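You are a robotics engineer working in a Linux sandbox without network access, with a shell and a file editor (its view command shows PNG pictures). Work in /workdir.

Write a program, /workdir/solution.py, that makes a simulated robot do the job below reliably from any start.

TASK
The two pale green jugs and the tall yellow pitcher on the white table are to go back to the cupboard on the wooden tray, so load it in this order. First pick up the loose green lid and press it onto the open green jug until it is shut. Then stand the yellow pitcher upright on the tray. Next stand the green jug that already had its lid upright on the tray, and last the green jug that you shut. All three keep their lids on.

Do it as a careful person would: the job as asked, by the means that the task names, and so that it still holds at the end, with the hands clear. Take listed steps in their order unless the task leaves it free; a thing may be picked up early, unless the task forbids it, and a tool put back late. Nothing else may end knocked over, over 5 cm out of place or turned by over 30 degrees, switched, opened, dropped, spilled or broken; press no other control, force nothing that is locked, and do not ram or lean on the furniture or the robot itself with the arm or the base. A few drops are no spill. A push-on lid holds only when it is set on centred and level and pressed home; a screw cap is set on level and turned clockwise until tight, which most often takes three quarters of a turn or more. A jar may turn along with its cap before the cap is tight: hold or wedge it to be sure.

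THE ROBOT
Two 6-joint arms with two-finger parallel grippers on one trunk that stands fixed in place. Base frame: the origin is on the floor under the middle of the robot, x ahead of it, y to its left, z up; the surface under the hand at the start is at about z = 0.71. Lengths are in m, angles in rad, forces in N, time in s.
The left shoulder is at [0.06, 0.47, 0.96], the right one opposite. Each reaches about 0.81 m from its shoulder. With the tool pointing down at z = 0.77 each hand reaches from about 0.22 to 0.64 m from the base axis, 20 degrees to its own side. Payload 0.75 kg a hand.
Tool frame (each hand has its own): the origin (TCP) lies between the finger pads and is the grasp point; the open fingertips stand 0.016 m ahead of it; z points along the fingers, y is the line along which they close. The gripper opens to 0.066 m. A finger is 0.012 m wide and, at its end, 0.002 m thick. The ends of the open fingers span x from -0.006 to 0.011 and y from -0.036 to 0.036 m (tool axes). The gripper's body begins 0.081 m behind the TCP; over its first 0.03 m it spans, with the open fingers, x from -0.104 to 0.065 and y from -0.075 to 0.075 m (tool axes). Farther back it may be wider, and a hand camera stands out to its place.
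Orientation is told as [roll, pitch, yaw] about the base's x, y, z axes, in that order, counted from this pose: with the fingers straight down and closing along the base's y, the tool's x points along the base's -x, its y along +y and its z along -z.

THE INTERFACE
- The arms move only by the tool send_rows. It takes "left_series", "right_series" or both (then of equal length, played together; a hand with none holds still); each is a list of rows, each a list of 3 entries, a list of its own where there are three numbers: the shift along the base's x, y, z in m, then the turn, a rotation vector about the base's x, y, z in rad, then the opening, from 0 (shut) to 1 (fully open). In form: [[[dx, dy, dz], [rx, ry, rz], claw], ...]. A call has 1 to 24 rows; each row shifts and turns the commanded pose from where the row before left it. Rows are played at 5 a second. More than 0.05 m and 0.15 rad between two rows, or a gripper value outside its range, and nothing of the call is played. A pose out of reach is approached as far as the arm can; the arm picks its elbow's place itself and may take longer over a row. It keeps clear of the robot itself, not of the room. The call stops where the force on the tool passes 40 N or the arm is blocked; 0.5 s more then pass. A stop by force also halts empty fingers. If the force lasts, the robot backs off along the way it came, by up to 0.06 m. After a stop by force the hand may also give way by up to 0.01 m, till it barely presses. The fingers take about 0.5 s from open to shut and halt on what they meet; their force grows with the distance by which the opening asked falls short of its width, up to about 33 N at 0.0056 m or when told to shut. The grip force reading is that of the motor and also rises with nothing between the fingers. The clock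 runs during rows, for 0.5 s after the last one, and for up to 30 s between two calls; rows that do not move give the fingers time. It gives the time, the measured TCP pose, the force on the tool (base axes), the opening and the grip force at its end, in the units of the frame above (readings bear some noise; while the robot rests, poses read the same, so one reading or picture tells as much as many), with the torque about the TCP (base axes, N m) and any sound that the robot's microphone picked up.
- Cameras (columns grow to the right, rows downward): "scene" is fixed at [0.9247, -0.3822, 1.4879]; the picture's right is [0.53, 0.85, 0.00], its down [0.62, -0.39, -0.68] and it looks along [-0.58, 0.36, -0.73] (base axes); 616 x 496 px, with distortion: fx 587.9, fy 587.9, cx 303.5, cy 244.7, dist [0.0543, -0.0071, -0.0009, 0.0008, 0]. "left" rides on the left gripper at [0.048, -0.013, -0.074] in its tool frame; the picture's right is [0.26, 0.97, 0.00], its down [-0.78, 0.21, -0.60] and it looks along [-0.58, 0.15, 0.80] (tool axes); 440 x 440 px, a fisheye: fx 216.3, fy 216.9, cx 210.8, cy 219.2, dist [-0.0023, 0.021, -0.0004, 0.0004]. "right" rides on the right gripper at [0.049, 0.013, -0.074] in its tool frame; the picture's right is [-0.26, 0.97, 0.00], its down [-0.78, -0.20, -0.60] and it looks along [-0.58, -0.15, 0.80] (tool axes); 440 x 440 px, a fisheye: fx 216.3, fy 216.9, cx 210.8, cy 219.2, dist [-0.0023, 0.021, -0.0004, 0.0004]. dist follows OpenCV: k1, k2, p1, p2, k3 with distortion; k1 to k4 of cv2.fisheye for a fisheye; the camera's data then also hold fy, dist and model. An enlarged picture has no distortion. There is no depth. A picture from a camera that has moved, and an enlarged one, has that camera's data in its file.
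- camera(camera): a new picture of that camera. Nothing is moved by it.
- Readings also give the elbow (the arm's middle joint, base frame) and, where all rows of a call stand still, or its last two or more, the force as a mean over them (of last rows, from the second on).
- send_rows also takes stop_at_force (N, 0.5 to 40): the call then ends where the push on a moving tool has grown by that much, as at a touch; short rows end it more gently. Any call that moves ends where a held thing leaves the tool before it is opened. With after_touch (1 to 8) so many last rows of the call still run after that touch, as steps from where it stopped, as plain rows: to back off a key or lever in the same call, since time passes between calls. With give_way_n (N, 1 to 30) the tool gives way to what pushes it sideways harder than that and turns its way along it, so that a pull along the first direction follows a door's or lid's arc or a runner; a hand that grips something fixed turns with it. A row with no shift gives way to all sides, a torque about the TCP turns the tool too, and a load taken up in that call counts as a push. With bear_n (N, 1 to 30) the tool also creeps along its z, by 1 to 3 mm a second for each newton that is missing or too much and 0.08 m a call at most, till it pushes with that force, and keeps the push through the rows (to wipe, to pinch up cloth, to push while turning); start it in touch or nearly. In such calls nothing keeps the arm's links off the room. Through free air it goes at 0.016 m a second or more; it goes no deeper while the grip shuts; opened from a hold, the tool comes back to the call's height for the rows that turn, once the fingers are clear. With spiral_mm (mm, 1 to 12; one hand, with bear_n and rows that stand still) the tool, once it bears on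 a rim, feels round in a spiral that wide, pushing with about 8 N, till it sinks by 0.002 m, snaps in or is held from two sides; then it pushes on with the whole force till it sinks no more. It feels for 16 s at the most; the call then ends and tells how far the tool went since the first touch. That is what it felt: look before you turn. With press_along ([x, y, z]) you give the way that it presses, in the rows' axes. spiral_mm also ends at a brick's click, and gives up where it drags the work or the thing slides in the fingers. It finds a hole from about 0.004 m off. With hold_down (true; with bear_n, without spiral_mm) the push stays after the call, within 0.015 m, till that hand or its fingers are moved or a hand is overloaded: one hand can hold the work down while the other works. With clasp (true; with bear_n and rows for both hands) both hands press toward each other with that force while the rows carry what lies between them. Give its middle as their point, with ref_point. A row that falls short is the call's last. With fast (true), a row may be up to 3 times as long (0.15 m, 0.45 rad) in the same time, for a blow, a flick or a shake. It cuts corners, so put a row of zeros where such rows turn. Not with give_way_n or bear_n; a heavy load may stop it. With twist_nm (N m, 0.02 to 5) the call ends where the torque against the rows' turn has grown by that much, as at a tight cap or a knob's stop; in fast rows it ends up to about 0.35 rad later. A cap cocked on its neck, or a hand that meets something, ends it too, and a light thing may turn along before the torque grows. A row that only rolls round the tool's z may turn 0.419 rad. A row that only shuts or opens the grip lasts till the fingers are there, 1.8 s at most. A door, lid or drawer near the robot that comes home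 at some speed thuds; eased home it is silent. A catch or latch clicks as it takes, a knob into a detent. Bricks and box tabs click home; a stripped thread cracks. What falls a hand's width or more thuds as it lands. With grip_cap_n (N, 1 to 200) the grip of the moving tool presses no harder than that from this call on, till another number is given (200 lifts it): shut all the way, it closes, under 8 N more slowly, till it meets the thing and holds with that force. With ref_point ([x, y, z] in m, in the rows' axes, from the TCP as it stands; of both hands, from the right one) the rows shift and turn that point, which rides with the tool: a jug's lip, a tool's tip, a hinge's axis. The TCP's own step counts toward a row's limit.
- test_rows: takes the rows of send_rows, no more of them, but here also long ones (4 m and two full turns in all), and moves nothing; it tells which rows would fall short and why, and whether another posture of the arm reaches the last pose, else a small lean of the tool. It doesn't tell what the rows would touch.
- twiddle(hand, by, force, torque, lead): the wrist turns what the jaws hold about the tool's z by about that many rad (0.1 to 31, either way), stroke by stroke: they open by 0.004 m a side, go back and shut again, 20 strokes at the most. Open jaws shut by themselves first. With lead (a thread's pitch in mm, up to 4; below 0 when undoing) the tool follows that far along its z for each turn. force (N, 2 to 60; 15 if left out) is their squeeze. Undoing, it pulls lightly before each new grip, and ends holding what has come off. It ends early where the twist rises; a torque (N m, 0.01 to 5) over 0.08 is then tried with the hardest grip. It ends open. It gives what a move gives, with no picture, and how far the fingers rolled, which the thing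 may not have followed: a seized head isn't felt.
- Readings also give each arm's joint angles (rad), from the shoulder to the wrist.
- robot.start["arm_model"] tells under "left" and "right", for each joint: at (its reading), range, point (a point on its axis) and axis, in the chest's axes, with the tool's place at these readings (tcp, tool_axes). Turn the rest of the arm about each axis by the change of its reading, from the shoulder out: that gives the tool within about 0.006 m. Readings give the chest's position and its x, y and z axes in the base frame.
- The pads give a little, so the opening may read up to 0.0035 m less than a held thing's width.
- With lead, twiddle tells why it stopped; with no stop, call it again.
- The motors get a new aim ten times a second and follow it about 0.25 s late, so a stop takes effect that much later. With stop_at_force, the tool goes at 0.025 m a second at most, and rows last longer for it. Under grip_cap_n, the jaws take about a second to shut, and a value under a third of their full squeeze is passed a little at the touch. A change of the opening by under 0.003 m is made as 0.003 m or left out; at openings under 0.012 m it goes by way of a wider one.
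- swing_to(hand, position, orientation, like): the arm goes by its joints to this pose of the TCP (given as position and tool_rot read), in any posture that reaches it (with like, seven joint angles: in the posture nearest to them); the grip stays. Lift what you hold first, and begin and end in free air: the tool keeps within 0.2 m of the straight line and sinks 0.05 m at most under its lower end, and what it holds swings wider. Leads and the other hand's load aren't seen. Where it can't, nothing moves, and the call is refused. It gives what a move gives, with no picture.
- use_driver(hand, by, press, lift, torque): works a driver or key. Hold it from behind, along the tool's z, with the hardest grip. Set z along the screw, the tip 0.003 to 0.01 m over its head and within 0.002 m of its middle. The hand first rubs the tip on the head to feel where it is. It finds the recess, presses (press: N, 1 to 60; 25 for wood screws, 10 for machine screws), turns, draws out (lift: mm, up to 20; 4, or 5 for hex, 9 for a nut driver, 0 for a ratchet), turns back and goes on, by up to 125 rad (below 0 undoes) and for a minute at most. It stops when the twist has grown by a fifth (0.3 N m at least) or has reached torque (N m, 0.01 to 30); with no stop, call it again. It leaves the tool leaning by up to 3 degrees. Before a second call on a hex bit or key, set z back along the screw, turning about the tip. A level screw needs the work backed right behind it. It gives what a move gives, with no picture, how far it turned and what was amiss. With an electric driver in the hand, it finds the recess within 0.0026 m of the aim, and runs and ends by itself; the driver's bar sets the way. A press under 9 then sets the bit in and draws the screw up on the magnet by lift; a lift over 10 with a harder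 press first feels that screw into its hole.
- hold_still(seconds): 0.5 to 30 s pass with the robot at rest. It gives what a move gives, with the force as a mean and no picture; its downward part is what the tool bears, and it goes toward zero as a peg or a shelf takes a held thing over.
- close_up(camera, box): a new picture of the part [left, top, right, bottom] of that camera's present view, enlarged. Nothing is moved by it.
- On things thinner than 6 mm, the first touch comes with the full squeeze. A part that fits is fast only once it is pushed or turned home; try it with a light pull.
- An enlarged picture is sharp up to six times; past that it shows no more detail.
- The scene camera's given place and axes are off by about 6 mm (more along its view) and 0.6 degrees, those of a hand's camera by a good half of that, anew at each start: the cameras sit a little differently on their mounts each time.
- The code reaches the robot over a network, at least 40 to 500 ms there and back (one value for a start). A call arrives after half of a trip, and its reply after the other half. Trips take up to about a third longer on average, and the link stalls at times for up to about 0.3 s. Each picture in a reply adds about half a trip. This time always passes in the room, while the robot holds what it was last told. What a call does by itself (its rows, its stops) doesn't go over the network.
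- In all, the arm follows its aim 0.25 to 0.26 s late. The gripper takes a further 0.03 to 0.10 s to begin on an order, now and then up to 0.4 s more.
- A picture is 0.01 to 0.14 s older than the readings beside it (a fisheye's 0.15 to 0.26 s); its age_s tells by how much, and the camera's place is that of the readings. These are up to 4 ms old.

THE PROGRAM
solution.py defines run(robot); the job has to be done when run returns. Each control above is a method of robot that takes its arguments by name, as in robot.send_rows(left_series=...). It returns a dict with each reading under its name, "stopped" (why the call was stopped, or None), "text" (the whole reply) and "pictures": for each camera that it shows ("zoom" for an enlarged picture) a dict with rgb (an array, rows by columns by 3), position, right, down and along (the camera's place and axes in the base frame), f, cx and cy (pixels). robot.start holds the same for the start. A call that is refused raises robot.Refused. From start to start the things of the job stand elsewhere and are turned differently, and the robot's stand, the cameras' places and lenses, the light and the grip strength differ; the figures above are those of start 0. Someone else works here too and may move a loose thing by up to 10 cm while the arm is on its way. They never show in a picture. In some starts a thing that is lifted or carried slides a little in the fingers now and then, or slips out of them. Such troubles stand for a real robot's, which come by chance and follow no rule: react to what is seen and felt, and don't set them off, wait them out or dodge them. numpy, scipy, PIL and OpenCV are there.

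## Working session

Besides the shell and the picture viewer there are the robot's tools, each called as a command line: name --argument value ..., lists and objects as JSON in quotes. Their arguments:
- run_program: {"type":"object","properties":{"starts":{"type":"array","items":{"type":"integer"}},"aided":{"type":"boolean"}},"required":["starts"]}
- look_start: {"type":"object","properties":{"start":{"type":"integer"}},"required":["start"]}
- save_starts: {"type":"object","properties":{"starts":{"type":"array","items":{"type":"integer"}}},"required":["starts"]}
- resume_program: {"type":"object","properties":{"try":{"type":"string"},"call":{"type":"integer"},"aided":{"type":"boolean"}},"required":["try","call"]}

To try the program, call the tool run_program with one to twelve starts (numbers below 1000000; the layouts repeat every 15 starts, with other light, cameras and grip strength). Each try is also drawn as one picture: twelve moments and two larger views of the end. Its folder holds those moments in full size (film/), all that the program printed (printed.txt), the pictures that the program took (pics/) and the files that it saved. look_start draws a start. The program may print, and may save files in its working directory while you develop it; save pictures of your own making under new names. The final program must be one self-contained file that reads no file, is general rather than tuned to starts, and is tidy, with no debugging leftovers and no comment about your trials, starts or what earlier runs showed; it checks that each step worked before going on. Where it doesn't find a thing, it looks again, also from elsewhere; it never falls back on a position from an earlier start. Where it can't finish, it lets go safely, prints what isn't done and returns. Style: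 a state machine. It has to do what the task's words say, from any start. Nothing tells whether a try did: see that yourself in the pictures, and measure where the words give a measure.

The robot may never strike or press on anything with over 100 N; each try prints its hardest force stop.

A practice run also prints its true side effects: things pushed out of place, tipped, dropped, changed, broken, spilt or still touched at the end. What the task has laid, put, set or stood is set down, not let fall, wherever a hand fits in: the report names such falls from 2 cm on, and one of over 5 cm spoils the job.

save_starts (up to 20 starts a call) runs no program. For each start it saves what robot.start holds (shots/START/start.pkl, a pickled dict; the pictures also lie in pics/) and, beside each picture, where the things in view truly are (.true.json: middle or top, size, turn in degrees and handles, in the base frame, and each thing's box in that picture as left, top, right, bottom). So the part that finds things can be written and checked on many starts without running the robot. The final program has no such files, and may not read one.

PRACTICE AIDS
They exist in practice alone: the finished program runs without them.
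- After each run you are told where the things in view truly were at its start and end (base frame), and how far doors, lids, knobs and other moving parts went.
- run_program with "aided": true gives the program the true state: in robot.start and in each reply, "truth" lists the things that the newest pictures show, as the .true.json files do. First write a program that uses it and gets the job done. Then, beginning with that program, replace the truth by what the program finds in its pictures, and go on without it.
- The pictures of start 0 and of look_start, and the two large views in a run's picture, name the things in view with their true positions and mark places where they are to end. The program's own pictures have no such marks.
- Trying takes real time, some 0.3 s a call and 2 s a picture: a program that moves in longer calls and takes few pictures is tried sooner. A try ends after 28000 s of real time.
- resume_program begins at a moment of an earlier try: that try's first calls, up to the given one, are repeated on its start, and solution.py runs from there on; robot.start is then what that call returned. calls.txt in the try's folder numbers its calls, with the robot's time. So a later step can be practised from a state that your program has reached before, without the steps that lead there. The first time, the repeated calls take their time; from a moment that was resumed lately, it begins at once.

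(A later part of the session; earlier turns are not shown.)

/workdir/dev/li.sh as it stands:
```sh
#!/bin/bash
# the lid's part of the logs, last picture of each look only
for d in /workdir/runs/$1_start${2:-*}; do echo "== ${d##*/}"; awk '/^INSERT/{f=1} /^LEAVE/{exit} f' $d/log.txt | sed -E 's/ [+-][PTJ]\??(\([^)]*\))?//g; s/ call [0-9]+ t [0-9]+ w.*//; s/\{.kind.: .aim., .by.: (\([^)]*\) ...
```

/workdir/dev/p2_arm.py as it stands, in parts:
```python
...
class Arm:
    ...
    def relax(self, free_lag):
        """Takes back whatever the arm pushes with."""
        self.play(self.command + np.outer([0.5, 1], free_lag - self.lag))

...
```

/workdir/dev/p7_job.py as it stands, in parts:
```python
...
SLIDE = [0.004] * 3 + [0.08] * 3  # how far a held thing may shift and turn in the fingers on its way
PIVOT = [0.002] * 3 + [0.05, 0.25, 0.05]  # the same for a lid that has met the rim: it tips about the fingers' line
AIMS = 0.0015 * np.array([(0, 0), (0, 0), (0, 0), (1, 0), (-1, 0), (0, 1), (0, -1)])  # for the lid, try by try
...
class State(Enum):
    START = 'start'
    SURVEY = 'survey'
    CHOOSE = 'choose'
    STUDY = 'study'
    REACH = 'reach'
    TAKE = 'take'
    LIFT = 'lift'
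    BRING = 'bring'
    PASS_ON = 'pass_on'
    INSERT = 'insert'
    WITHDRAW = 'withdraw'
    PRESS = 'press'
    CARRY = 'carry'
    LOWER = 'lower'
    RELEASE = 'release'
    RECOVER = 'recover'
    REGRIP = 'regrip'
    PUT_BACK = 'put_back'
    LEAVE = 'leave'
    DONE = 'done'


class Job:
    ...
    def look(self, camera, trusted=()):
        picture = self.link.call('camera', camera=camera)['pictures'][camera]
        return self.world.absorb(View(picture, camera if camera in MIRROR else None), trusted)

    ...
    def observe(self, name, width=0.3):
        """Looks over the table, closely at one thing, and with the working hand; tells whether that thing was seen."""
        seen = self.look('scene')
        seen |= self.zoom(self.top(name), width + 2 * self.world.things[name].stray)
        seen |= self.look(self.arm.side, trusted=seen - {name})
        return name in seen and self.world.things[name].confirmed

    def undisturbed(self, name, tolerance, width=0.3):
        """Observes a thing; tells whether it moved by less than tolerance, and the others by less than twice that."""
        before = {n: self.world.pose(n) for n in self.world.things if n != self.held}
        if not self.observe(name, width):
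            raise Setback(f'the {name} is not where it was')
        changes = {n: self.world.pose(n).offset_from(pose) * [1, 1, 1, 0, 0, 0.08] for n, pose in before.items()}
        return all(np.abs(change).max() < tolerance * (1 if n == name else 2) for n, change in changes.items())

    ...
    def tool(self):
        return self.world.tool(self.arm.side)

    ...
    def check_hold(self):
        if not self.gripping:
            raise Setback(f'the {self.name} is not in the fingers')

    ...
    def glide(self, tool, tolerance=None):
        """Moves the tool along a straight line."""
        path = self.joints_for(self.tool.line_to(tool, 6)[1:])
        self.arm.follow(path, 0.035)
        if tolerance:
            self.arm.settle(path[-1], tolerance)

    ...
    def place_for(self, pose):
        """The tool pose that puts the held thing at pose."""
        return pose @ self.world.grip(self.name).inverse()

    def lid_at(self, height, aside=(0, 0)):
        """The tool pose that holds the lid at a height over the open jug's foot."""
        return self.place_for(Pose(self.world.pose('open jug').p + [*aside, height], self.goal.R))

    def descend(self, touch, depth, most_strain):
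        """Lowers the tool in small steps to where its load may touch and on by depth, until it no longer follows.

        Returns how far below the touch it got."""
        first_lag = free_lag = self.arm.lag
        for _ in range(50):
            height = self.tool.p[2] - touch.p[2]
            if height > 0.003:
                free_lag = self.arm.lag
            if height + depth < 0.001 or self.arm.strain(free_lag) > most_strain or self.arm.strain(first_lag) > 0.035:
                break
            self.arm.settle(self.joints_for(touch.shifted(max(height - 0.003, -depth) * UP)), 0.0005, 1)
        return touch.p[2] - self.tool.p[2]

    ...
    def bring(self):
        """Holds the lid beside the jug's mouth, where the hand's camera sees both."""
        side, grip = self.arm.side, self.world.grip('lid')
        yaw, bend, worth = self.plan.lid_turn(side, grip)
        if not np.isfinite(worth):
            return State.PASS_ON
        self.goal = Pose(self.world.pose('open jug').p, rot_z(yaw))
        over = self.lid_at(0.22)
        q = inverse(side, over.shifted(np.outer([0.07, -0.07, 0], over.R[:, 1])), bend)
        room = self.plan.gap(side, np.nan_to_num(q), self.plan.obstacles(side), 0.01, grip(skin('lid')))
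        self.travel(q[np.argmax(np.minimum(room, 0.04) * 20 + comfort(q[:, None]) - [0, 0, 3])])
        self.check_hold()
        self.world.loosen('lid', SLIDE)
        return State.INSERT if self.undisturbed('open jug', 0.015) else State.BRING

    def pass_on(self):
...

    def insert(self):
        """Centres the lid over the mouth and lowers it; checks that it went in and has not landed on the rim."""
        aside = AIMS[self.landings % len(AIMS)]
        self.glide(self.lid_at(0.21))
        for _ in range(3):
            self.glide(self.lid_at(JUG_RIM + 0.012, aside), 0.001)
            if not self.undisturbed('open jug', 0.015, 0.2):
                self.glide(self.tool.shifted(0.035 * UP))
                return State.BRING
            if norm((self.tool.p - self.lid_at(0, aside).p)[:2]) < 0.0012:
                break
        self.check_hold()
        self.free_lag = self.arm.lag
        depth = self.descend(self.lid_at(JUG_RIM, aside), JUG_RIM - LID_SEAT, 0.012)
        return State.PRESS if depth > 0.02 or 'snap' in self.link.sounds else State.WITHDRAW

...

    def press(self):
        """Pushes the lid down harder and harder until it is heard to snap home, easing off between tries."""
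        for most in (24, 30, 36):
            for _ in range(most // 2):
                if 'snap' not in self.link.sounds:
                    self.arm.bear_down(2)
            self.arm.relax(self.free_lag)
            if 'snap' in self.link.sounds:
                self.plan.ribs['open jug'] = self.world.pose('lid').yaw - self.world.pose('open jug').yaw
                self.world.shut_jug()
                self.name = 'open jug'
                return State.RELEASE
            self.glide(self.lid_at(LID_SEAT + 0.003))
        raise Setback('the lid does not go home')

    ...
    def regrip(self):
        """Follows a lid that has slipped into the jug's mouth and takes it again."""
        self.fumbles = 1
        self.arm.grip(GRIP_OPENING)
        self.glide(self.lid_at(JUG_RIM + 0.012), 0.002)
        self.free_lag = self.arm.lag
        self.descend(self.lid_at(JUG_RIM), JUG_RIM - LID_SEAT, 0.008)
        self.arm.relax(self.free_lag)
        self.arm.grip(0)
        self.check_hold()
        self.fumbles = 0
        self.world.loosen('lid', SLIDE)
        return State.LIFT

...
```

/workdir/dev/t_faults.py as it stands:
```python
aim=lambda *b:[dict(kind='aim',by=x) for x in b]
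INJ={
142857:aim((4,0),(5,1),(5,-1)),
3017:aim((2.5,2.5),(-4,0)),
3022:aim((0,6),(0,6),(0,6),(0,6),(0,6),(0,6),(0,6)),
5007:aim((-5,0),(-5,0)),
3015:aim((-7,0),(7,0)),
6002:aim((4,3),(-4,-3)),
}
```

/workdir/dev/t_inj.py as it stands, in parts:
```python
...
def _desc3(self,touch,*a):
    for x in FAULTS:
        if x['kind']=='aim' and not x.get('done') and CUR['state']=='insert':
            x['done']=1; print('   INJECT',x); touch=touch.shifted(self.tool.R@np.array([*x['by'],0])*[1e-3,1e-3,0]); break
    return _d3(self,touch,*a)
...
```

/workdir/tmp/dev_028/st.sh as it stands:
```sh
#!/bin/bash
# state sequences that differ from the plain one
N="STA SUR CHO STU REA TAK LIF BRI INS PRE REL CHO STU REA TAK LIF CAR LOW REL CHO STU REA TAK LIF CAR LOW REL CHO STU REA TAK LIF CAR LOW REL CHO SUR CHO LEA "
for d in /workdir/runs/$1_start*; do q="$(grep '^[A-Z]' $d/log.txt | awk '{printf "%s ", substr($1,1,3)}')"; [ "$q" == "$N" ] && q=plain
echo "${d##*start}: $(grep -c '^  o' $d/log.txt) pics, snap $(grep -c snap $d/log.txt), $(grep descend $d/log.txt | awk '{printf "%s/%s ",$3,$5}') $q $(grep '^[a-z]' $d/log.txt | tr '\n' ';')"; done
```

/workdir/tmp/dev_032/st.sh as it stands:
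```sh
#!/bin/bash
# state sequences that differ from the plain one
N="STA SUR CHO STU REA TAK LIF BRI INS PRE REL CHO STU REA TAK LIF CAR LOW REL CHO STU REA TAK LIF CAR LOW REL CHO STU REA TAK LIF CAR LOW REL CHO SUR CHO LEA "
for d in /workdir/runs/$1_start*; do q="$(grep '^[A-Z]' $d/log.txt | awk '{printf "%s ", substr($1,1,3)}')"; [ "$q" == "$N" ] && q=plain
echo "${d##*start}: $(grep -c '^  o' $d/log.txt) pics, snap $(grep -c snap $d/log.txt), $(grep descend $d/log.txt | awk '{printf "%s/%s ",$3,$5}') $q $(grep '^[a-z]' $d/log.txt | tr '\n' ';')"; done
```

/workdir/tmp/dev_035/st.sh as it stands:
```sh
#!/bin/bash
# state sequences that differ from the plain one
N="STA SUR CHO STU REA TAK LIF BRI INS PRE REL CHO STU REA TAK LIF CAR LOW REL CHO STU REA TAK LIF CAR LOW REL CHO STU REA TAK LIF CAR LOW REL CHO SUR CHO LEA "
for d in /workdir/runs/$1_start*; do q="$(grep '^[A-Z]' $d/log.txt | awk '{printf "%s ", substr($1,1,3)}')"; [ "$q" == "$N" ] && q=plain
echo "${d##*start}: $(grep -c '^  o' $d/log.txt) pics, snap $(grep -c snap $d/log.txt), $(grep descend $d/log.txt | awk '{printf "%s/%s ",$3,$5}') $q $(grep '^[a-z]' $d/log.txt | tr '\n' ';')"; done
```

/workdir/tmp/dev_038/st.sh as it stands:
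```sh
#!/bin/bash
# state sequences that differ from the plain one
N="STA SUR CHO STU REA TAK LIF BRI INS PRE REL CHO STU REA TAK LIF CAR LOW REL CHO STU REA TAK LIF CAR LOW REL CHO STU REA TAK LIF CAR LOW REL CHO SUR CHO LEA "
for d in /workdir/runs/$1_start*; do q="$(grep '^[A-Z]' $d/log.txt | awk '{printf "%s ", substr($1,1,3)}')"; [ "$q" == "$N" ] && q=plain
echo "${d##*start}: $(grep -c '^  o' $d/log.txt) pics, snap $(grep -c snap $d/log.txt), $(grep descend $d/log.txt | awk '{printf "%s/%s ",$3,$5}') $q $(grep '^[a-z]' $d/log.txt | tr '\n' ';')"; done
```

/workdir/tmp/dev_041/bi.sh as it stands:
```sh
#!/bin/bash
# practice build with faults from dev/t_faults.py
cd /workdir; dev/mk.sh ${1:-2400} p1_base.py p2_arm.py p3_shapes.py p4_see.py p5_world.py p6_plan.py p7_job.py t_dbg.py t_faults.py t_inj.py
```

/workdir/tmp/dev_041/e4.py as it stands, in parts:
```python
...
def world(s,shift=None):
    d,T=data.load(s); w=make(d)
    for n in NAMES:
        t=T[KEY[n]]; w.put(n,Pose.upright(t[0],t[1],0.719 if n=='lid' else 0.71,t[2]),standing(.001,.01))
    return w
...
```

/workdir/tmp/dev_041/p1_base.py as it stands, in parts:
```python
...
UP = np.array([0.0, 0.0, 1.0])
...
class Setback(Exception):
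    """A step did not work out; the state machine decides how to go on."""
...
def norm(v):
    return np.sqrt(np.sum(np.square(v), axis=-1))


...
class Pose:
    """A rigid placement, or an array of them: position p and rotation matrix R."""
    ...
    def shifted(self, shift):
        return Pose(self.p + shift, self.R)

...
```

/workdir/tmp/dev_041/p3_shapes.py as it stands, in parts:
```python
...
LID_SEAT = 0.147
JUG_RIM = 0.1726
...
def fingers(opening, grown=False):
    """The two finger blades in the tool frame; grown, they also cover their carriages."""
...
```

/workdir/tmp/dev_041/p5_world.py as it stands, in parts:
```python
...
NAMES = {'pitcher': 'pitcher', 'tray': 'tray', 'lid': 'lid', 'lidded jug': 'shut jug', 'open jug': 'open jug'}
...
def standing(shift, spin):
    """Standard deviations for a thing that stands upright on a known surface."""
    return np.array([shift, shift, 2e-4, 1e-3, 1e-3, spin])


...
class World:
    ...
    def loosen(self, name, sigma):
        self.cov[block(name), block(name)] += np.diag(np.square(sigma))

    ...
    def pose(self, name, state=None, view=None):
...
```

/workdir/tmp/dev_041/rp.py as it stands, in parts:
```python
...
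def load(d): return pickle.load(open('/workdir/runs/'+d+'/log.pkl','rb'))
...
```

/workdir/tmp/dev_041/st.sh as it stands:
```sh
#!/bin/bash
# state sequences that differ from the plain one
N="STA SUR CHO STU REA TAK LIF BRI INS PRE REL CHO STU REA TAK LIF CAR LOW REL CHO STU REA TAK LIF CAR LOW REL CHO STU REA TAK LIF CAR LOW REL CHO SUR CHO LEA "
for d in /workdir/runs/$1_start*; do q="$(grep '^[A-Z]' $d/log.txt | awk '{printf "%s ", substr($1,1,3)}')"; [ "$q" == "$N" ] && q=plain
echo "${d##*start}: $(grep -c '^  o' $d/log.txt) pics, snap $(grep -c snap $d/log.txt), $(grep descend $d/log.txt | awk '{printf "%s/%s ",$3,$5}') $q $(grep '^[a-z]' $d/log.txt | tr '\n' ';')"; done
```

```bash
cd /workdir; cp tmp/final_039.py solution.py; dev/st.sh 043; dev/li.sh 043 | grep -E "^(==|INSERT|WITHDRAW|[a-z])" | cut -c1-170 | sed -E 's/ z-?[0-9.]+//g'
```

```text
142857: 135 pics, snap 1, 2.6/16.9 1.2/11.3 1.2/10.1 25.4/1.0 4.7/10.9 1.9/9.7 0.6/6.5  STA SUR CHO STU REA TAK LIF BRI INS WIT BRI INS WIT BRI INS WIT BRI INS PRE REL CHO STU REA TAK LIF CAR LOW REL CHO STU REA TAK LIF CAR LOW REL CHO STU REA TAK LIF CAR LOW REL CHO SUR CHO LEA  
3015: 210 pics, snap 0,  STA SUR CHO STU REA TAK LIF BRI REC SUR REC SUR REC SUR REC LEA Not Not Not Not  bring: the right arm was stopped: stopped in row 10 (right hand): the held thing left the tool; the commanded pose is now the measured one;survey: could not make out the lid;survey: could not make out the lid;survey: could not make out the lid;
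3017: 154 pics, snap 1, 3.7/12.4 12.2/21.2 0.0/7.6 24.7/6.3 -0.4/9.1 -0.9/8.0 0.6/5.9  STA SUR CHO STU REA TAK LIF BRI INS WIT BRI INS WIT BRI PAS PUT LOW REL CHO STU REA TAK LIF BRI INS PRE REL CHO STU REA TAK LIF CAR LOW REL CHO STU REA TAK LIF CAR LOW REL CHO STU REA TAK LIF CAR LOW REL CHO SUR CHO LEA  
3022: 196 pics, snap 1, 2.3/16.3 1.4/21.8 1.6/21.5 1.1/10.8 2.2/9.7 1.4/16.8 2.5/18.4 0.1/8.0 25.2/0.8 -1.4/7.7 -0.6/8.9 1.3/8.2  STA SUR CHO STU REA TAK LIF BRI INS WIT BRI INS WIT BRI INS WIT BRI INS WIT BRI INS WIT BRI INS WIT BRI INS WIT REC PUT LOW REL CHO STU REA TAK LIF BRI INS PRE REL CHO STU REA TAK LIF CAR LOW REL CHO STU REA TAK LIF CAR LOW REL CHO STU REA TAK LIF CAR LOW REL CHO SUR CHO LEA  withdraw: the lid does not go into the jug;
5007: 246 pics, snap 0, 12.1/15.6 0.4/8.6  STA SUR CHO STU REA TAK LIF BRI INS WIT BRI REC PUT LOW REL CHO SUR REC SUR REC SUR REC LEA Not Not Not Not  bring: the open jug is not where it was;survey: could not make out the open jug;survey: could not make out the open jug;survey: could not make out the open jug;
6002: 126 pics, snap 1, 1.9/9.2 2.4/21.6 25.6/3.5 0.5/6.9 1.6/8.4 2.3/8.1  STA SUR CHO STU REA TAK LIF BRI INS WIT BRI INS WIT BRI INS PRE REL CHO STU REA TAK LIF CAR LOW REL CHO STU REA TAK LIF CAR LOW REL CHO STU REA TAK LIF CAR LOW REL CHO SUR CHO LEA  
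== 043_start142857
INSERT lid  +L(-1.9 7.1 t0.5/2.0 -4) +O(-1.2 6.4 0)  +L(-2.6 5.9 t0.3/1.0 -5) +O(-0.9 6.6 0) INJECT (4, 0) descend below 2.6 strain 16.9
WITHDRAW lid  +L(-4.3 5.8 t4.2/5.0 -3) +O(-1.3 6.7 1)
INSERT lid  +L(0.1 6.2 t0.2/1.0 -8) +O(-0.9 6.8 1) INJECT (5, 1) descend below 1.2 strain 11.3
WITHDRAW lid  +L(-0.7 6.0 t0.4/1.0 -5) +O(-1.1 6.2 1)
INSERT lid  +L(0.8 5.7 t0.6/0.0 -6) +O(-0.8 6.4 1) INJECT (5, -1) descend below 1.2 strain 10.1
WITHDRAW lid  +L(-0.9 6.0 t1.0/2.0 -4) +O(-0.5 6.3 1)
INSERT lid  +L(-0.2 5.3 t0.5/1.0 -7) +O(-0.4 6.4 1) descend below 25.4 strain 1.0
== 043_start3015
== 043_start3017
INSERT lid  +L(-1.0 -0.3 t0.5/0.0 -7) +O(-1.1 -0.6 -1) INJECT (2.5, 2.5) descend below 3.7 strain 12.4
WITHDRAW lid  +L(-0.4 0.6 t1.5/2.0 -8) -O
INSERT lid  +L(-1.1 0.2 t0.2/1.0 -7) -O INJECT (-4, 0) descend below 12.2 strain 21.2
WITHDRAW lid  +L(-1.1 -6.7 t12.4/12.0 -5) -O
INSERT lid  +L(3.8 0.6 t0.2/2.0 -8) +O(3.4 0.8 -0)  +L(4.5 0.2 t0.2/1.0 -7) +O(3.4 0.8 -0) descend below 24.7 strain 6.3
== 043_start3022
INSERT lid  +L(-2.2 -1.1 t0.8/1.0 -5) +O(-1.7 -1.0 -0) INJECT (0, 6) descend below 2.3 strain 16.3
WITHDRAW lid  +L(-2.0 0.1 t1.7/2.0 -5) +O(-1.6 -1.2 -1)
INSERT lid  +L(-0.9 -1.2 t0.8/1.0 -6) +O(-1.3 -1.3 -1) INJECT (0, 6) descend below 1.4 strain 21.8
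WITHDRAW lid  +L(-2.0 -0.3 t0.8/1.0 -6) +O(-1.1 -1.3 -1)
INSERT lid  +L(-1.7 -2.1 t0.7/1.0 -5) +O(-0.8 -1.2 -0) INJECT (0, 6) descend below 1.6 strain 21.5
WITHDRAW lid  +L(-1.9 -0.5 t0.4/0.0 -6) +O(-1.0 -1.6 -0)
INSERT lid  +L(-1.0 -0.7 t0.6/1.0 -5) +O(-0.8 -1.5 -0)  +L(-1.6 -1.5 t0.1/0.0 -5) +O(-0.7 -1.5 -0) INJECT (0, 6) descend below 1.1 strain 10.8
WITHDRAW lid  +L(-1.1 -0.3 t1.0/1.0 -6) +O(-1.0 -1.3 0)
INSERT lid  +L(-1.7 -1.0 t0.6/0.0 -5) +O(-0.8 -1.1 0) INJECT (0, 6) descend below 2.2 strain 9.7
WITHDRAW lid  +L(-1.1 -0.2 t1.6/1.0 -6) +O(-1.4 -1.5 -1)
INSERT lid  +L(-1.3 -1.2 t1.1/1.0 -5) +O(-1.3 -1.5 -1) INJECT (0, 6) descend below 1.4 strain 16.8
WITHDRAW lid  +L(-1.6 -0.4 t0.4/0.0 -7) +O(-1.2 -1.5 -1)
INSERT lid  +L(-1.4 -0.3 t0.8/1.0 -6) +O(-0.9 -1.3 -1) INJECT (0, 6) descend below 2.5 strain 18.4
WITHDRAW lid  +L(-2.0 0.0 t0.4/0.0 -7) +O(-1.3 -0.8 -1)
withdraw: the lid does not go into the jug
INSERT lid  +L(-0.9 -1.6 t0.6/1.0 -5) +O(-0.5 -0.3 -0) descend below 25.2 strain 0.8
== 043_start5007
INSERT lid  +L(13.8 -6.3 t0.8/2.0 -6) +O(13.6 -7.0 -0) INJECT (-5, 0) descend below 12.1 strain 15.6
WITHDRAW lid  +L(18.7 -4.4 t12.9/12.0 -5) -O
bring: the open jug is not where it was
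survey: could not make out the open jug
survey: could not make out the open jug
survey: could not make out the open jug
== 043_start6002
INSERT lid  +L(3.0 -3.1 t0.3/0.0 -4) +O(2.3 -3.6 -1) INJECT (4, 3) descend below 1.9 strain 9.2
WITHDRAW lid  +L(1.8 -1.1 t1.9/2.0 -5) -O
INSERT lid  +L(1.2 -2.2 t0.2/0.0 -4) +O(2.5 -2.9 -1) INJECT (-4, -3) descend below 2.4 strain 21.6
WITHDRAW lid  +L(1.9 -3.9 t2.3/2.0 -4) -O
INSERT lid  +L(2.3 -2.8 t0.9/1.0 -4) +O(1.8 -2.7 -2)  +L(2.1 -1.6 t0.3/1.0 -4) +O(1.8 -2.5 -2) descend below 25.6 strain 3.5
```

View /workdir/runs/043_start3015/film.png

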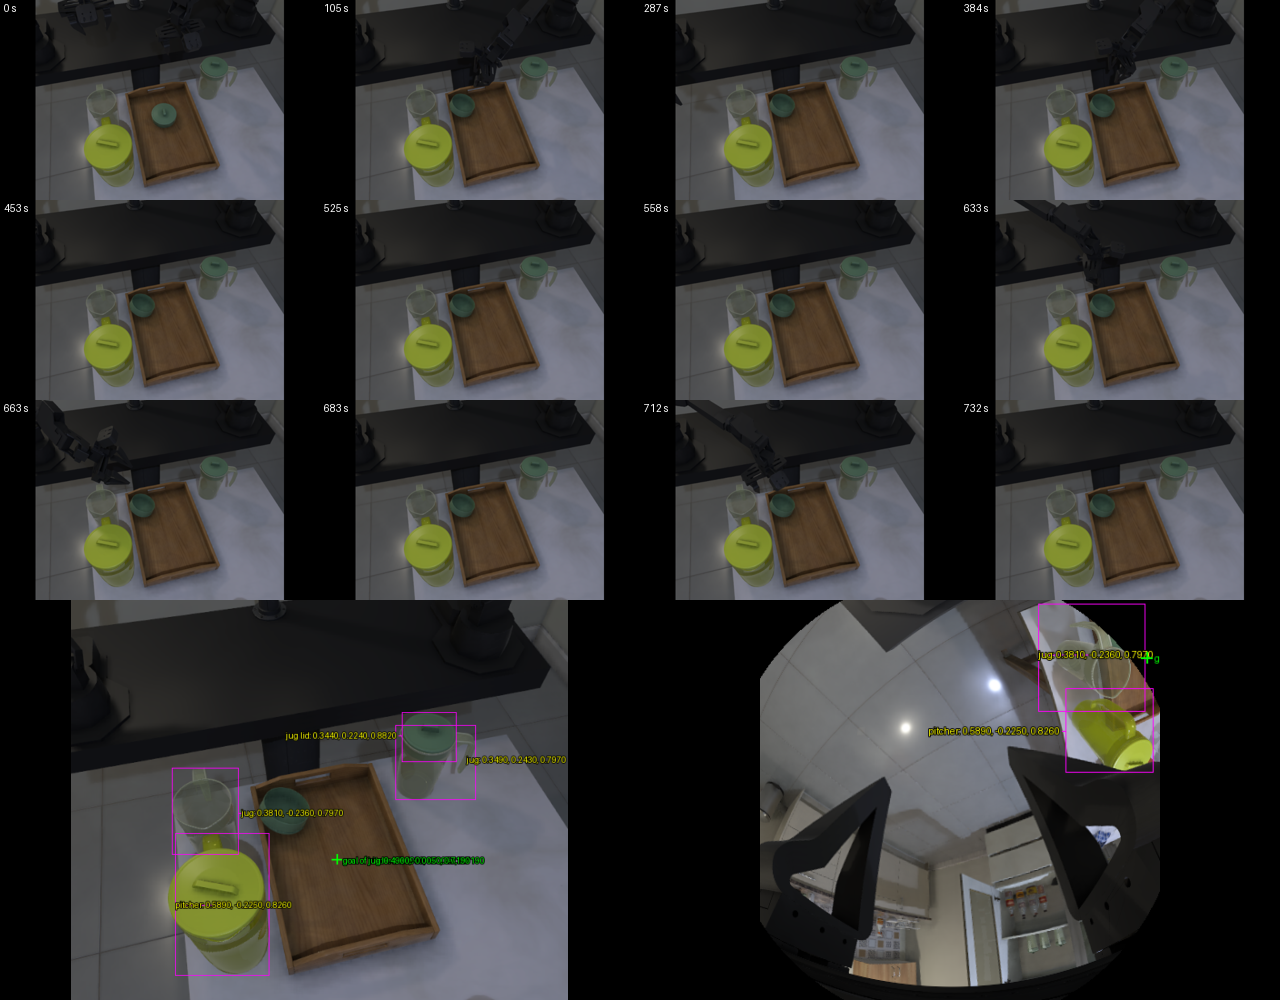

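```bash
cd /workdir; awk '/^TAKE/{f=1} f' runs/043_start3015/log.txt | head -34 | cut -c1-150; echo; awk '/^INSERT/{f=1} f' runs/043_start5007/log.txt | head -16 | cut -c1-150; cd dev; python3 - <<'E'
from rp import *
S,T=load('043_start5007')
for t in T:
    if t['state'] in('withdraw',) or t['state']=='bring' and t['n']>55 or t['state']=='insert' and t['n']>50: print(t['n'],t['state'],t['t'],(t['tool']*1000).round(1),t['f'],t['w'],t['heard'])
for k,s in enumerate(S):
    if s['step'] in('withdraw','bring','insert'): print(k,s['step'],s['side'],[(t['name'],t['centre'],t['tilt']) for t in s['truth'] if 'jug' in t['name'] and t['centre'][1]<-0.1])
E
```

```text
TAKE lid call 26 t 41 w 0.0659
  o016 scene 0.5s +P(6.4 -1.8 -0) +T(7.2 -1.3 -1) +L(7.9 -1.4 -3) +J(11.3 -0.9 -1) +O(5.2 0.3 -0)
  o017 scene 0.4s -P +T(7.2 -1.5 -1) +L(7.9 -0.9 -7) -J -O
  o018 right 0.6s -P -T +L(8.3 -0.8 -6) -J -O
LIFT lid call 35 t 53 w 0.0094
  o019 scene 0.4s +P(7.2 -1.6 -0) +T(7.7 -1.3 -1) +L(9.3 -2.0 z2.8 t1.2/1.0 -6) +J(11.8 -1.0 -1) +O(5.8 0.4 0)
  o020 scene 0.5s -P +T(7.8 -1.4 -1) +L(10.7 -2.3 z3.9 t1.3/1.0 -7) -J -O
  o021 right 0.5s -P -T +L(6.9 -1.0 z-0.8 t1.5/1.0 -6) -J -O
BRING lid call 39 t 55 w 0.0092
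   heard thud call 41 t 64.3
bring: the right arm was stopped: stopped in row 10 (right hand): the held thing left the tool; the commanded pose is now the measured one
RECOVER lid call 42 t 65 w 0.0000
  o022 scene 1.0s +P(7.0 -1.5 -0) +T(7.5 -1.3 -1) +J(11.8 -1.0 -1) +O(6.0 1.0 1) -L?
  o023 scene 0.8s +P(7.1 -1.2 -0) +T(7.5 -1.2 -1) -J +O(5.8 0.8 1) -L?
  o024 right 1.0s +P(6.5 -1.3 -0) +T(7.1 -1.1 -1) +J(11.4 -0.5 -1) +O(5.7 1.1 0) -L?
SURVEY lid call 47 t 69 w 0.0340
  o025 scene 1.0s +P(6.4 -1.2 -0) +T +J(11.4 -0.5 -1) +O(5.6 1.0 0) -L?
  o026 scene 0.8s +P(6.4 -1.1 -0) -T -J -O -L?
  o027 scene 0.9s +P(6.4 -1.1 -0) +T +J(11.4 -0.4 -1) +O(5.4 0.9 0) -L?
  o028 scene 0.3s -P -T +J(11.4 -0.2 -0) -O -L?
  o029 scene 0.8s +P(6.4 -1.2 -0) -T -J +O(5.2 1.0 0) -L?
  o030 scene 0.9s +P(6.4 -1.2 -0) +T -J +O(5.2 1.1 0) -L?
  o031 scene 1.0s +P(6.4 -1.1 -0) +T -J +O(5.2 1.0 0) -L?
  o032 scene 1.2s +P(5.8 -1.0 -0) +T(6.0 -0.9 -1) +J(10.7 -0.3 -0) +O(4.7 1.0 0) +L?(-6.2 4.8 13)
  o033 right 1.2s -P +T(6.1 -1.0 -1) +J(10.3 -0.3 -0) +O(4.4 1.1 0) -L?
  o034 scene 1.0s +P(5.3 -1.4 -0) +T(6.1 -1.0 -1) -J +O(4.3 1.4 0) -L?
  o035 scene 0.5s +P(5.3 -1.3 -0) +T(5.9 -1.0 -1) +J(10.3 -0.3 -0) +O(4.4 1.2 0) +L?(-6.6 4.8 13)
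  o036 left 1.2s -P -T -J +O(4.8 0.7 0) -L?
  o037 scene 1.1s +P(5.7 -2.2 -0) +T(6.7 -1.7 -1) -J +O(4.7 0.9 0) -L?
  o038 scene 0.5s +P(5.7 -2.2 -0) +T(6.5 -1.7 -1) +J(11.4 -0.8 -0) +O(4.8 0.9 0) +L?(-6.1 4.3 14)
  o039 right 1.1s +P(5.7 -1.9 -0) +T(6.6 -1.5 -1) -J +O(5.1 0.8 0) -L?
  o040 scene 1.1s +P(5.8 -2.1 -0) +T(6.8 -1.6 -1) -J +O(4.9 1.0 0) -L?
  o041 scene 0.5s +P(5.8 -2.0 -0) +T(6.6 -1.7 -1) +J(11.5 -0.8 -1) +O(5.0 0.9 0) +L?(-6.0 4.5 14)
  o042 left 1.2s +P(5.4 -1.3 0) -T -J +O(4.6 1.2 0) -L?

INSERT lid call 44 t 61 w 0.0092
  o025 scene 0.3s +P(15.4 -10.8 -2) +T(18.0 -9.8 -1) +L(14.8 -7.3 z-1.1 t0.2/2.0 -6) +J(23.5 -8.6 -2) +O(14.5 -7.3 -0)
  o026 scene 0.3s +P(15.3 -10.8 -2) -T +L(15.4 -6.8 z-0.9 t0.9/2.0 -6) -J +O(14.3 -7.2 -0)
  o027 right 0.3s -P -T +L(13.8 -6.3 z-0.7 t0.8/2.0 -6) -J +O(13.6 -7.0 -0)
   INJECT {'kind': 'aim', 'by': (-5, 0), 'done': 1}
   descend below 12.1 strain 15.6
WITHDRAW lid call 64 t 80 w 0.0092
  o028 scene 0.4s +P(14.8 -10.7 -2) +T(17.8 -9.5 -1) +L(19.9 -7.8 z0.6 t11.6/12.0 -6) +J(23.4 -8.2 -3) +O(55.5 -1.9 -0)
  o029 scene 0.8s -P -T +L(21.2 -6.0 z0.8 t12.8/12.0 -6) -J -O
  o030 right 0.5s -P -T +L(18.7 -4.4 z-1.5 t12.9/12.0 -5) -J -O
BRING lid call 69 t 83 w 0.0092
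   heard thud call 70 t 87.9
  o031 scene 1.5s +P(14.9 -10.8 -2) +T(17.9 -9.5 -1) +L(14.9 -8.7 z-1.0 t3.1/0.0 -5) +J(23.7 -8.2 -3) +O?
  o032 scene 0.8s -P -T +L(16.3 -7.3 z-0.4 t1.4/0.0 -5) -J -O?
  o033 right 0.7s -P -T +L(14.5 -6.3 z-1.3 t0.4/0.0 -2) -J -O?
bring: the open jug is not where it was
52 insert 70.9 [ 470.1 -337.2  950.2] [-13.6, -6.5, -2.5] 0.0092 None
53 insert 71.7 [ 469.8 -337.3  946.8] [-2.7, -2.6, 4.0] 0.0092 None
54 insert 72.4 [ 470.3 -337.1  945.3] [1.1, 0.6, 5.9] 0.0092 None
55 insert 73.2 [ 469.4 -337.9  941.9] [1.2, -0.2, 5.7] 0.0092 None
56 insert 73.9 [ 469.9 -337.8  940.9] [-4.9, -1.6, 5.9] 0.0092 None
57 insert 74.7 [ 471.2 -337.6  939.6] [-1.9, -1.2, 9.7] 0.0092 None
58 insert 75.4 [ 471.8 -337.   939.5] [3.7, 0.3, 12.5] 0.0092 None
59 insert 76.2 [ 470.4 -337.2  938.9] [1.6, -1.1, 11.8] 0.0092 None
60 insert 76.9 [ 468.1 -338.   934.1] [0.6, 1.8, 12.3] 0.0096 None
61 insert 77.7 [ 469.6 -338.3  929.9] [-0.6, 0.1, 13.0] 0.0092 None
62 insert 78.4 [ 470.4 -337.9  929.9] [0.3, -0.6, 15.4] 0.0092 None
63 insert 79.2 [ 471.8 -337.   929.8] [7.1, 0.3, 20.4] 0.0092 None
64 insert 79.9 [ 471.2 -336.3  928.2] [7.7, 3.3, 23.6] 0.0092 None
65 withdraw 80.9 [ 471.4 -336.3  928.4] [-1.6, -1.5, 6.6] 0.0092 None
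66 withdraw 82.8 [ 472.3 -335.7  978.4] [0.7, -0.1, -9.1] 0.0092 None
70 bring 87.9 [ 439.7 -268.3  988.1] [-14.4, -7.2, -5.1] 0.0092 thud
22 bring None [('jug', [0.431, -0.333, 0.797], 0), ('jug lid', [0.426, -0.267, 0.958], 1)]
23 bring None [('jug', [0.431, -0.333, 0.797], 0), ('jug lid', [0.425, -0.267, 0.958], 1)]
24 bring right [('jug', [0.431, -0.333, 0.797], 0), ('jug lid', [0.425, -0.267, 0.958], 1)]
25 insert None [('jug', [0.431, -0.333, 0.797], 0), ('jug lid', [0.451, -0.333, 0.921], 2)]
26 insert None [('jug', [0.431, -0.333, 0.797], 0), ('jug lid', [0.451, -0.333, 0.921], 2)]
27 insert right [('jug', [0.431, -0.333, 0.797], 0), ('jug lid', [0.451, -0.333, 0.921], 2)]
28 withdraw None [('jug', [0.387, -0.334, 0.801], 33), ('jug lid', [0.461, -0.327, 0.949], 12)]
29 withdraw None [('jug', [0.275, -0.37, 0.755], 93), ('jug lid', [0.461, -0.327, 0.95], 12)]
30 withdraw right [('jug', [0.279, -0.369, 0.744], 107), ('jug lid', [0.462, -0.328, 0.951], 12)]
31 bring None [('jug', [-0.349, -0.33, 0.041], 85), ('jug lid', [0.422, -0.264, 0.959], 0)]
32 bring None [('jug', [-0.349, -0.332, 0.04], 86), ('jug lid', [0.422, -0.264, 0.959], 0)]
33 bring right [('jug', [-0.349, -0.332, 0.04], 86), ('jug lid', [0.422, -0.264, 0.959], 0)]
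```

```bash
cd /workdir/dev; cat > in4.py <<'E'
from rp import *
import glob,re
good=[];bad=[]
for p in sorted(glob.glob('/workdir/runs/0[234]*/log.pkl')):
    d=p.split('/')[-2]
    if d<'023': continue
    S,T=load(d); L=open(p[:-3]+'txt').read()
    res=[]; st=None
    for l in L.splitlines():
        if re.match('[A-Z_]+ ',l): st=l.split()[0]
        if 'descend below' in l and st=='INSERT': res.append(float(l.split()[2]))
    seqs=[];cur=[]
    for a,b in zip(T,T[1:]):
        if b['state']=='insert' and b['n']>=a['n']+4 and a['state']=='insert': cur=[a]; seqs.append(cur)
        if b['state']=='insert' and cur and (b['n']==cur[-1]['n']+1 or len(cur)==1) and b['t']-a['t']<(9 if len(cur)==1 else 1.0) and (len(cur)>1 or b['tool'][2]<a['tool'][2]+.004): cur.append(b)
        else: cur=[]
    seqs=[s for s in seqs if len(s)>4 and s[0]['tool'][2]-s[-1]['tool'][2]>0.008]
    if len(seqs)!=len(res): continue
    for s,r in zip(seqs,res):
        z=np.array([t['tool'][2] for t in s])*1e3; h=z-z[-1]-r; f=np.array([t['f'][2] for t in s])
        i0=max(np.nonzero(h>3)[0]) if (h>3).any() else 0
        short=np.r_[0,np.cumsum(3+np.diff(h[i0:]))]; hh=h[i0:]
        if r>20: k=hh>-6; good.append((short[k].max(),(f[i0:]-f[i0])[k].max(),d))
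        elif r>3: bad.append((d,r,' '.join('%.0f:%.0f'%x for x in zip(hh,short))))
a=np.array([g[:2] for g in good]); print(len(a),np.percentile(a,[50,75,90,95,100],0).round(1).T); print(np.sort(a[:,0])[-16:].round(1))
for b in bad: print(b)
E
python3 in4.py
```

```text
Traceback (most recent call last):
  File "/workdir/dev/in4.py", line 23, in <module>
    if r>20: k=hh>-6; good.append((short[k].max(),(f[i0:]-f[i0])[k].max(),d))
                                   ~~~~~~~~~~~~^^
ValueError: zero-size array to reduction operation maximum which has no identity
```

```bash
cd /workdir/dev; sed -i 's/        if r>20: k=hh>-6;/        if not (h>3).any(): continue\n        if r>20: k=hh>-6;/' in4.py; python3 in4.py
```

```text
28 [[ 0.3  0.7  1.5  2.   8.4]
 [ 0.9  3.4  5.   6.3 11.6]]
[0.2 0.3 0.3 0.5 0.5 0.5 0.6 0.6 0.6 0.8 1.  1.1 1.4 1.7 2.1 8.4]
('037_start5007', 12.3, '4:0 1:-0 -2:0 -3:2 -5:3 -8:3 -11:4 -12:6 -12:8 -12:11 -12:14')
('042_start3015', 13.0, '5:0 2:-0 -1:1 -1:3 -2:5 -4:7 -8:5 -11:5 -12:7 -13:10 -13:12')
('042_start5007', 12.2, '4:0 2:0 1:2 -0:4 -0:7 -2:9 -7:7 -12:4 -12:8 -12:11 -12:13')
('042_start5007', 11.5, '6:0 3:-1 0:0 -1:1 -2:3 -4:5 -5:7 -7:8 -10:8 -11:9 -12:12')
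('043_start3017', 3.7, '4:0 1:-1 -0:1 -4:1')
('043_start3017', 12.2, '4:0 0:-0 -4:-1 -5:1 -5:3 -5:6 -6:8 -8:10 -10:11 -12:11 -12:14')
('043_start5007', 12.1, '5:0 2:-0 1:2 -1:3 -1:6 -1:9 -6:7 -10:6 -10:9 -11:12 -12:13')
```

```bash
cd /workdir; python3 - <<'E'
import sys; sys.path.insert(0,'dev'); from ed import sub
sub('p7_job.py',
("    INSERT = 'insert'\n","    CENTRE = 'centre'\n    INSERT = 'insert'\n"),
("PIVOT = [0.002] * 3 + [0.05, 0.25, 0.05]  # the same for a lid that has met the rim: it tips about the fingers' line",
 "PIVOT = [0.001] * 3 + [0.03, 0.2, 0.03]  # the same for a lid that meets the rim: it tips about the fingers' line"),
("        return State.INSERT if self.undisturbed('open jug', 0.015) else State.BRING\n",
"""        if not self.undisturbed('open jug', 0.015):
            return State.BRING
        self.glide(self.lid_at(0.21))
        return State.CENTRE
"""),
(("    def lid_at(self","    def descend(self"),'''    def lid_at(self, height):
        """The tool pose that holds the lid level at a height over the open jug's foot."""
        aside = AIMS[self.landings % len(AIMS)]
        return self.place_for(Pose(self.world.pose('open jug').p + [*aside, height], self.goal.R))

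    def lid_is_level(self):
        """Looks with the hand's camera whether the rim has tipped the lid in the fingers."""
        self.world.loosen('lid', PIVOT)
        seen = self.look(self.arm.side, trusted=set(NAMES) - {'lid'})
        return 'lid' in seen and self.world.pose('lid').R[2, 2] > np.cos(0.055)

'''),
(("    def insert(self):","    def press(self):"),'''    def centre(self):
        """Centres the lid just over the mouth."""
        for _ in range(3):
            self.glide(self.lid_at(LID_HOVER), 0.001)
            if not self.undisturbed('open jug', 0.015, 0.2):
                self.glide(self.tool.shifted(0.035 * UP))
                return State.BRING
            if norm((self.tool.p - self.lid_at(LID_HOVER).p)[:2]) < 0.0012:
                break
        self.check_hold()
        return State.INSERT

    def insert(self):
        """Dips the lid into the mouth. Only if it goes in freely and level is it lowered on, or it would jam."""
        self.free_lag = self.arm.lag
        entered = self.descend(self.lid_at(JUG_RIM), 0.008, 0.008) > 0.006 and self.lid_is_level()
        seated = entered and self.descend(self.lid_at(JUG_RIM), JUG_RIM - LID_SEAT, 0.012) > 0.02
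        return State.PRESS if seated or 'snap' in self.link.sounds else State.WITHDRAW

    def withdraw(self):
        """Looks how a lid that has landed on the rim lies in the fingers, and levels it as it raises it."""
        self.landings += 1
        self.arm.relax(self.free_lag)
        self.check_hold()
        self.world.loosen('lid', PIVOT)
        self.observe('lid', 0.2)
        self.glide(self.lid_at(LID_HOVER))
        self.world.loosen('lid', SLIDE)
        self.world.loosen('open jug', standing(0.002, 0))
        if self.landings >= len(AIMS):
            raise Setback('the lid does not go into the jug')
        return State.CENTRE

'''),
("        self.glide(self.lid_at(JUG_RIM + 0.012), 0.002)\n","        self.glide(self.lid_at(LID_HOVER), 0.002)\n"),
("AIMS = ","LID_HOVER = JUG_RIM + 0.012\nAIMS = "),
)
s=open('dev/t_inj.py').read()
s=s.replace("CUR['state']=='insert':\n            x['done']=1; print('   INJECT',x); touch","CUR['state']=='insert' and a[0]<0.01:\n            x['done']=1; print('   INJECT',x); touch")
open('dev/t_inj.py','w').write(s)
open('dev/t_faults.py','w').write('''aim=lambda *b:[dict(kind='aim',by=x) for x in b]+[dict(kind='lidonly')]
INJ={
142857:aim((3,0),(-3,0)),
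3002:aim((-3,0),(-4,0)),
3017:aim((-4,0),(-4,0)),
3015:aim((-2.5,2.5),(-3,-2)),
3022:aim((-3,0),(2.5,-2.5)),
5007:aim((-5,0),(-5,0)),
5012:aim((0,3),(-3,0)),
271516:aim((-3,0),(3,0),(3,0)),
6001:aim(),6002:aim(),6007:aim(),333347:aim(),
}
''')
E
sed -i "s#/^INSERT/{f=1}#/^CENTRE/{f=1}#" dev/li.sh; sed -i 's/BRI INS PRE/BRI CEN INS PRE/' dev/st.sh; dev/bi.sh
```

```text
built
```

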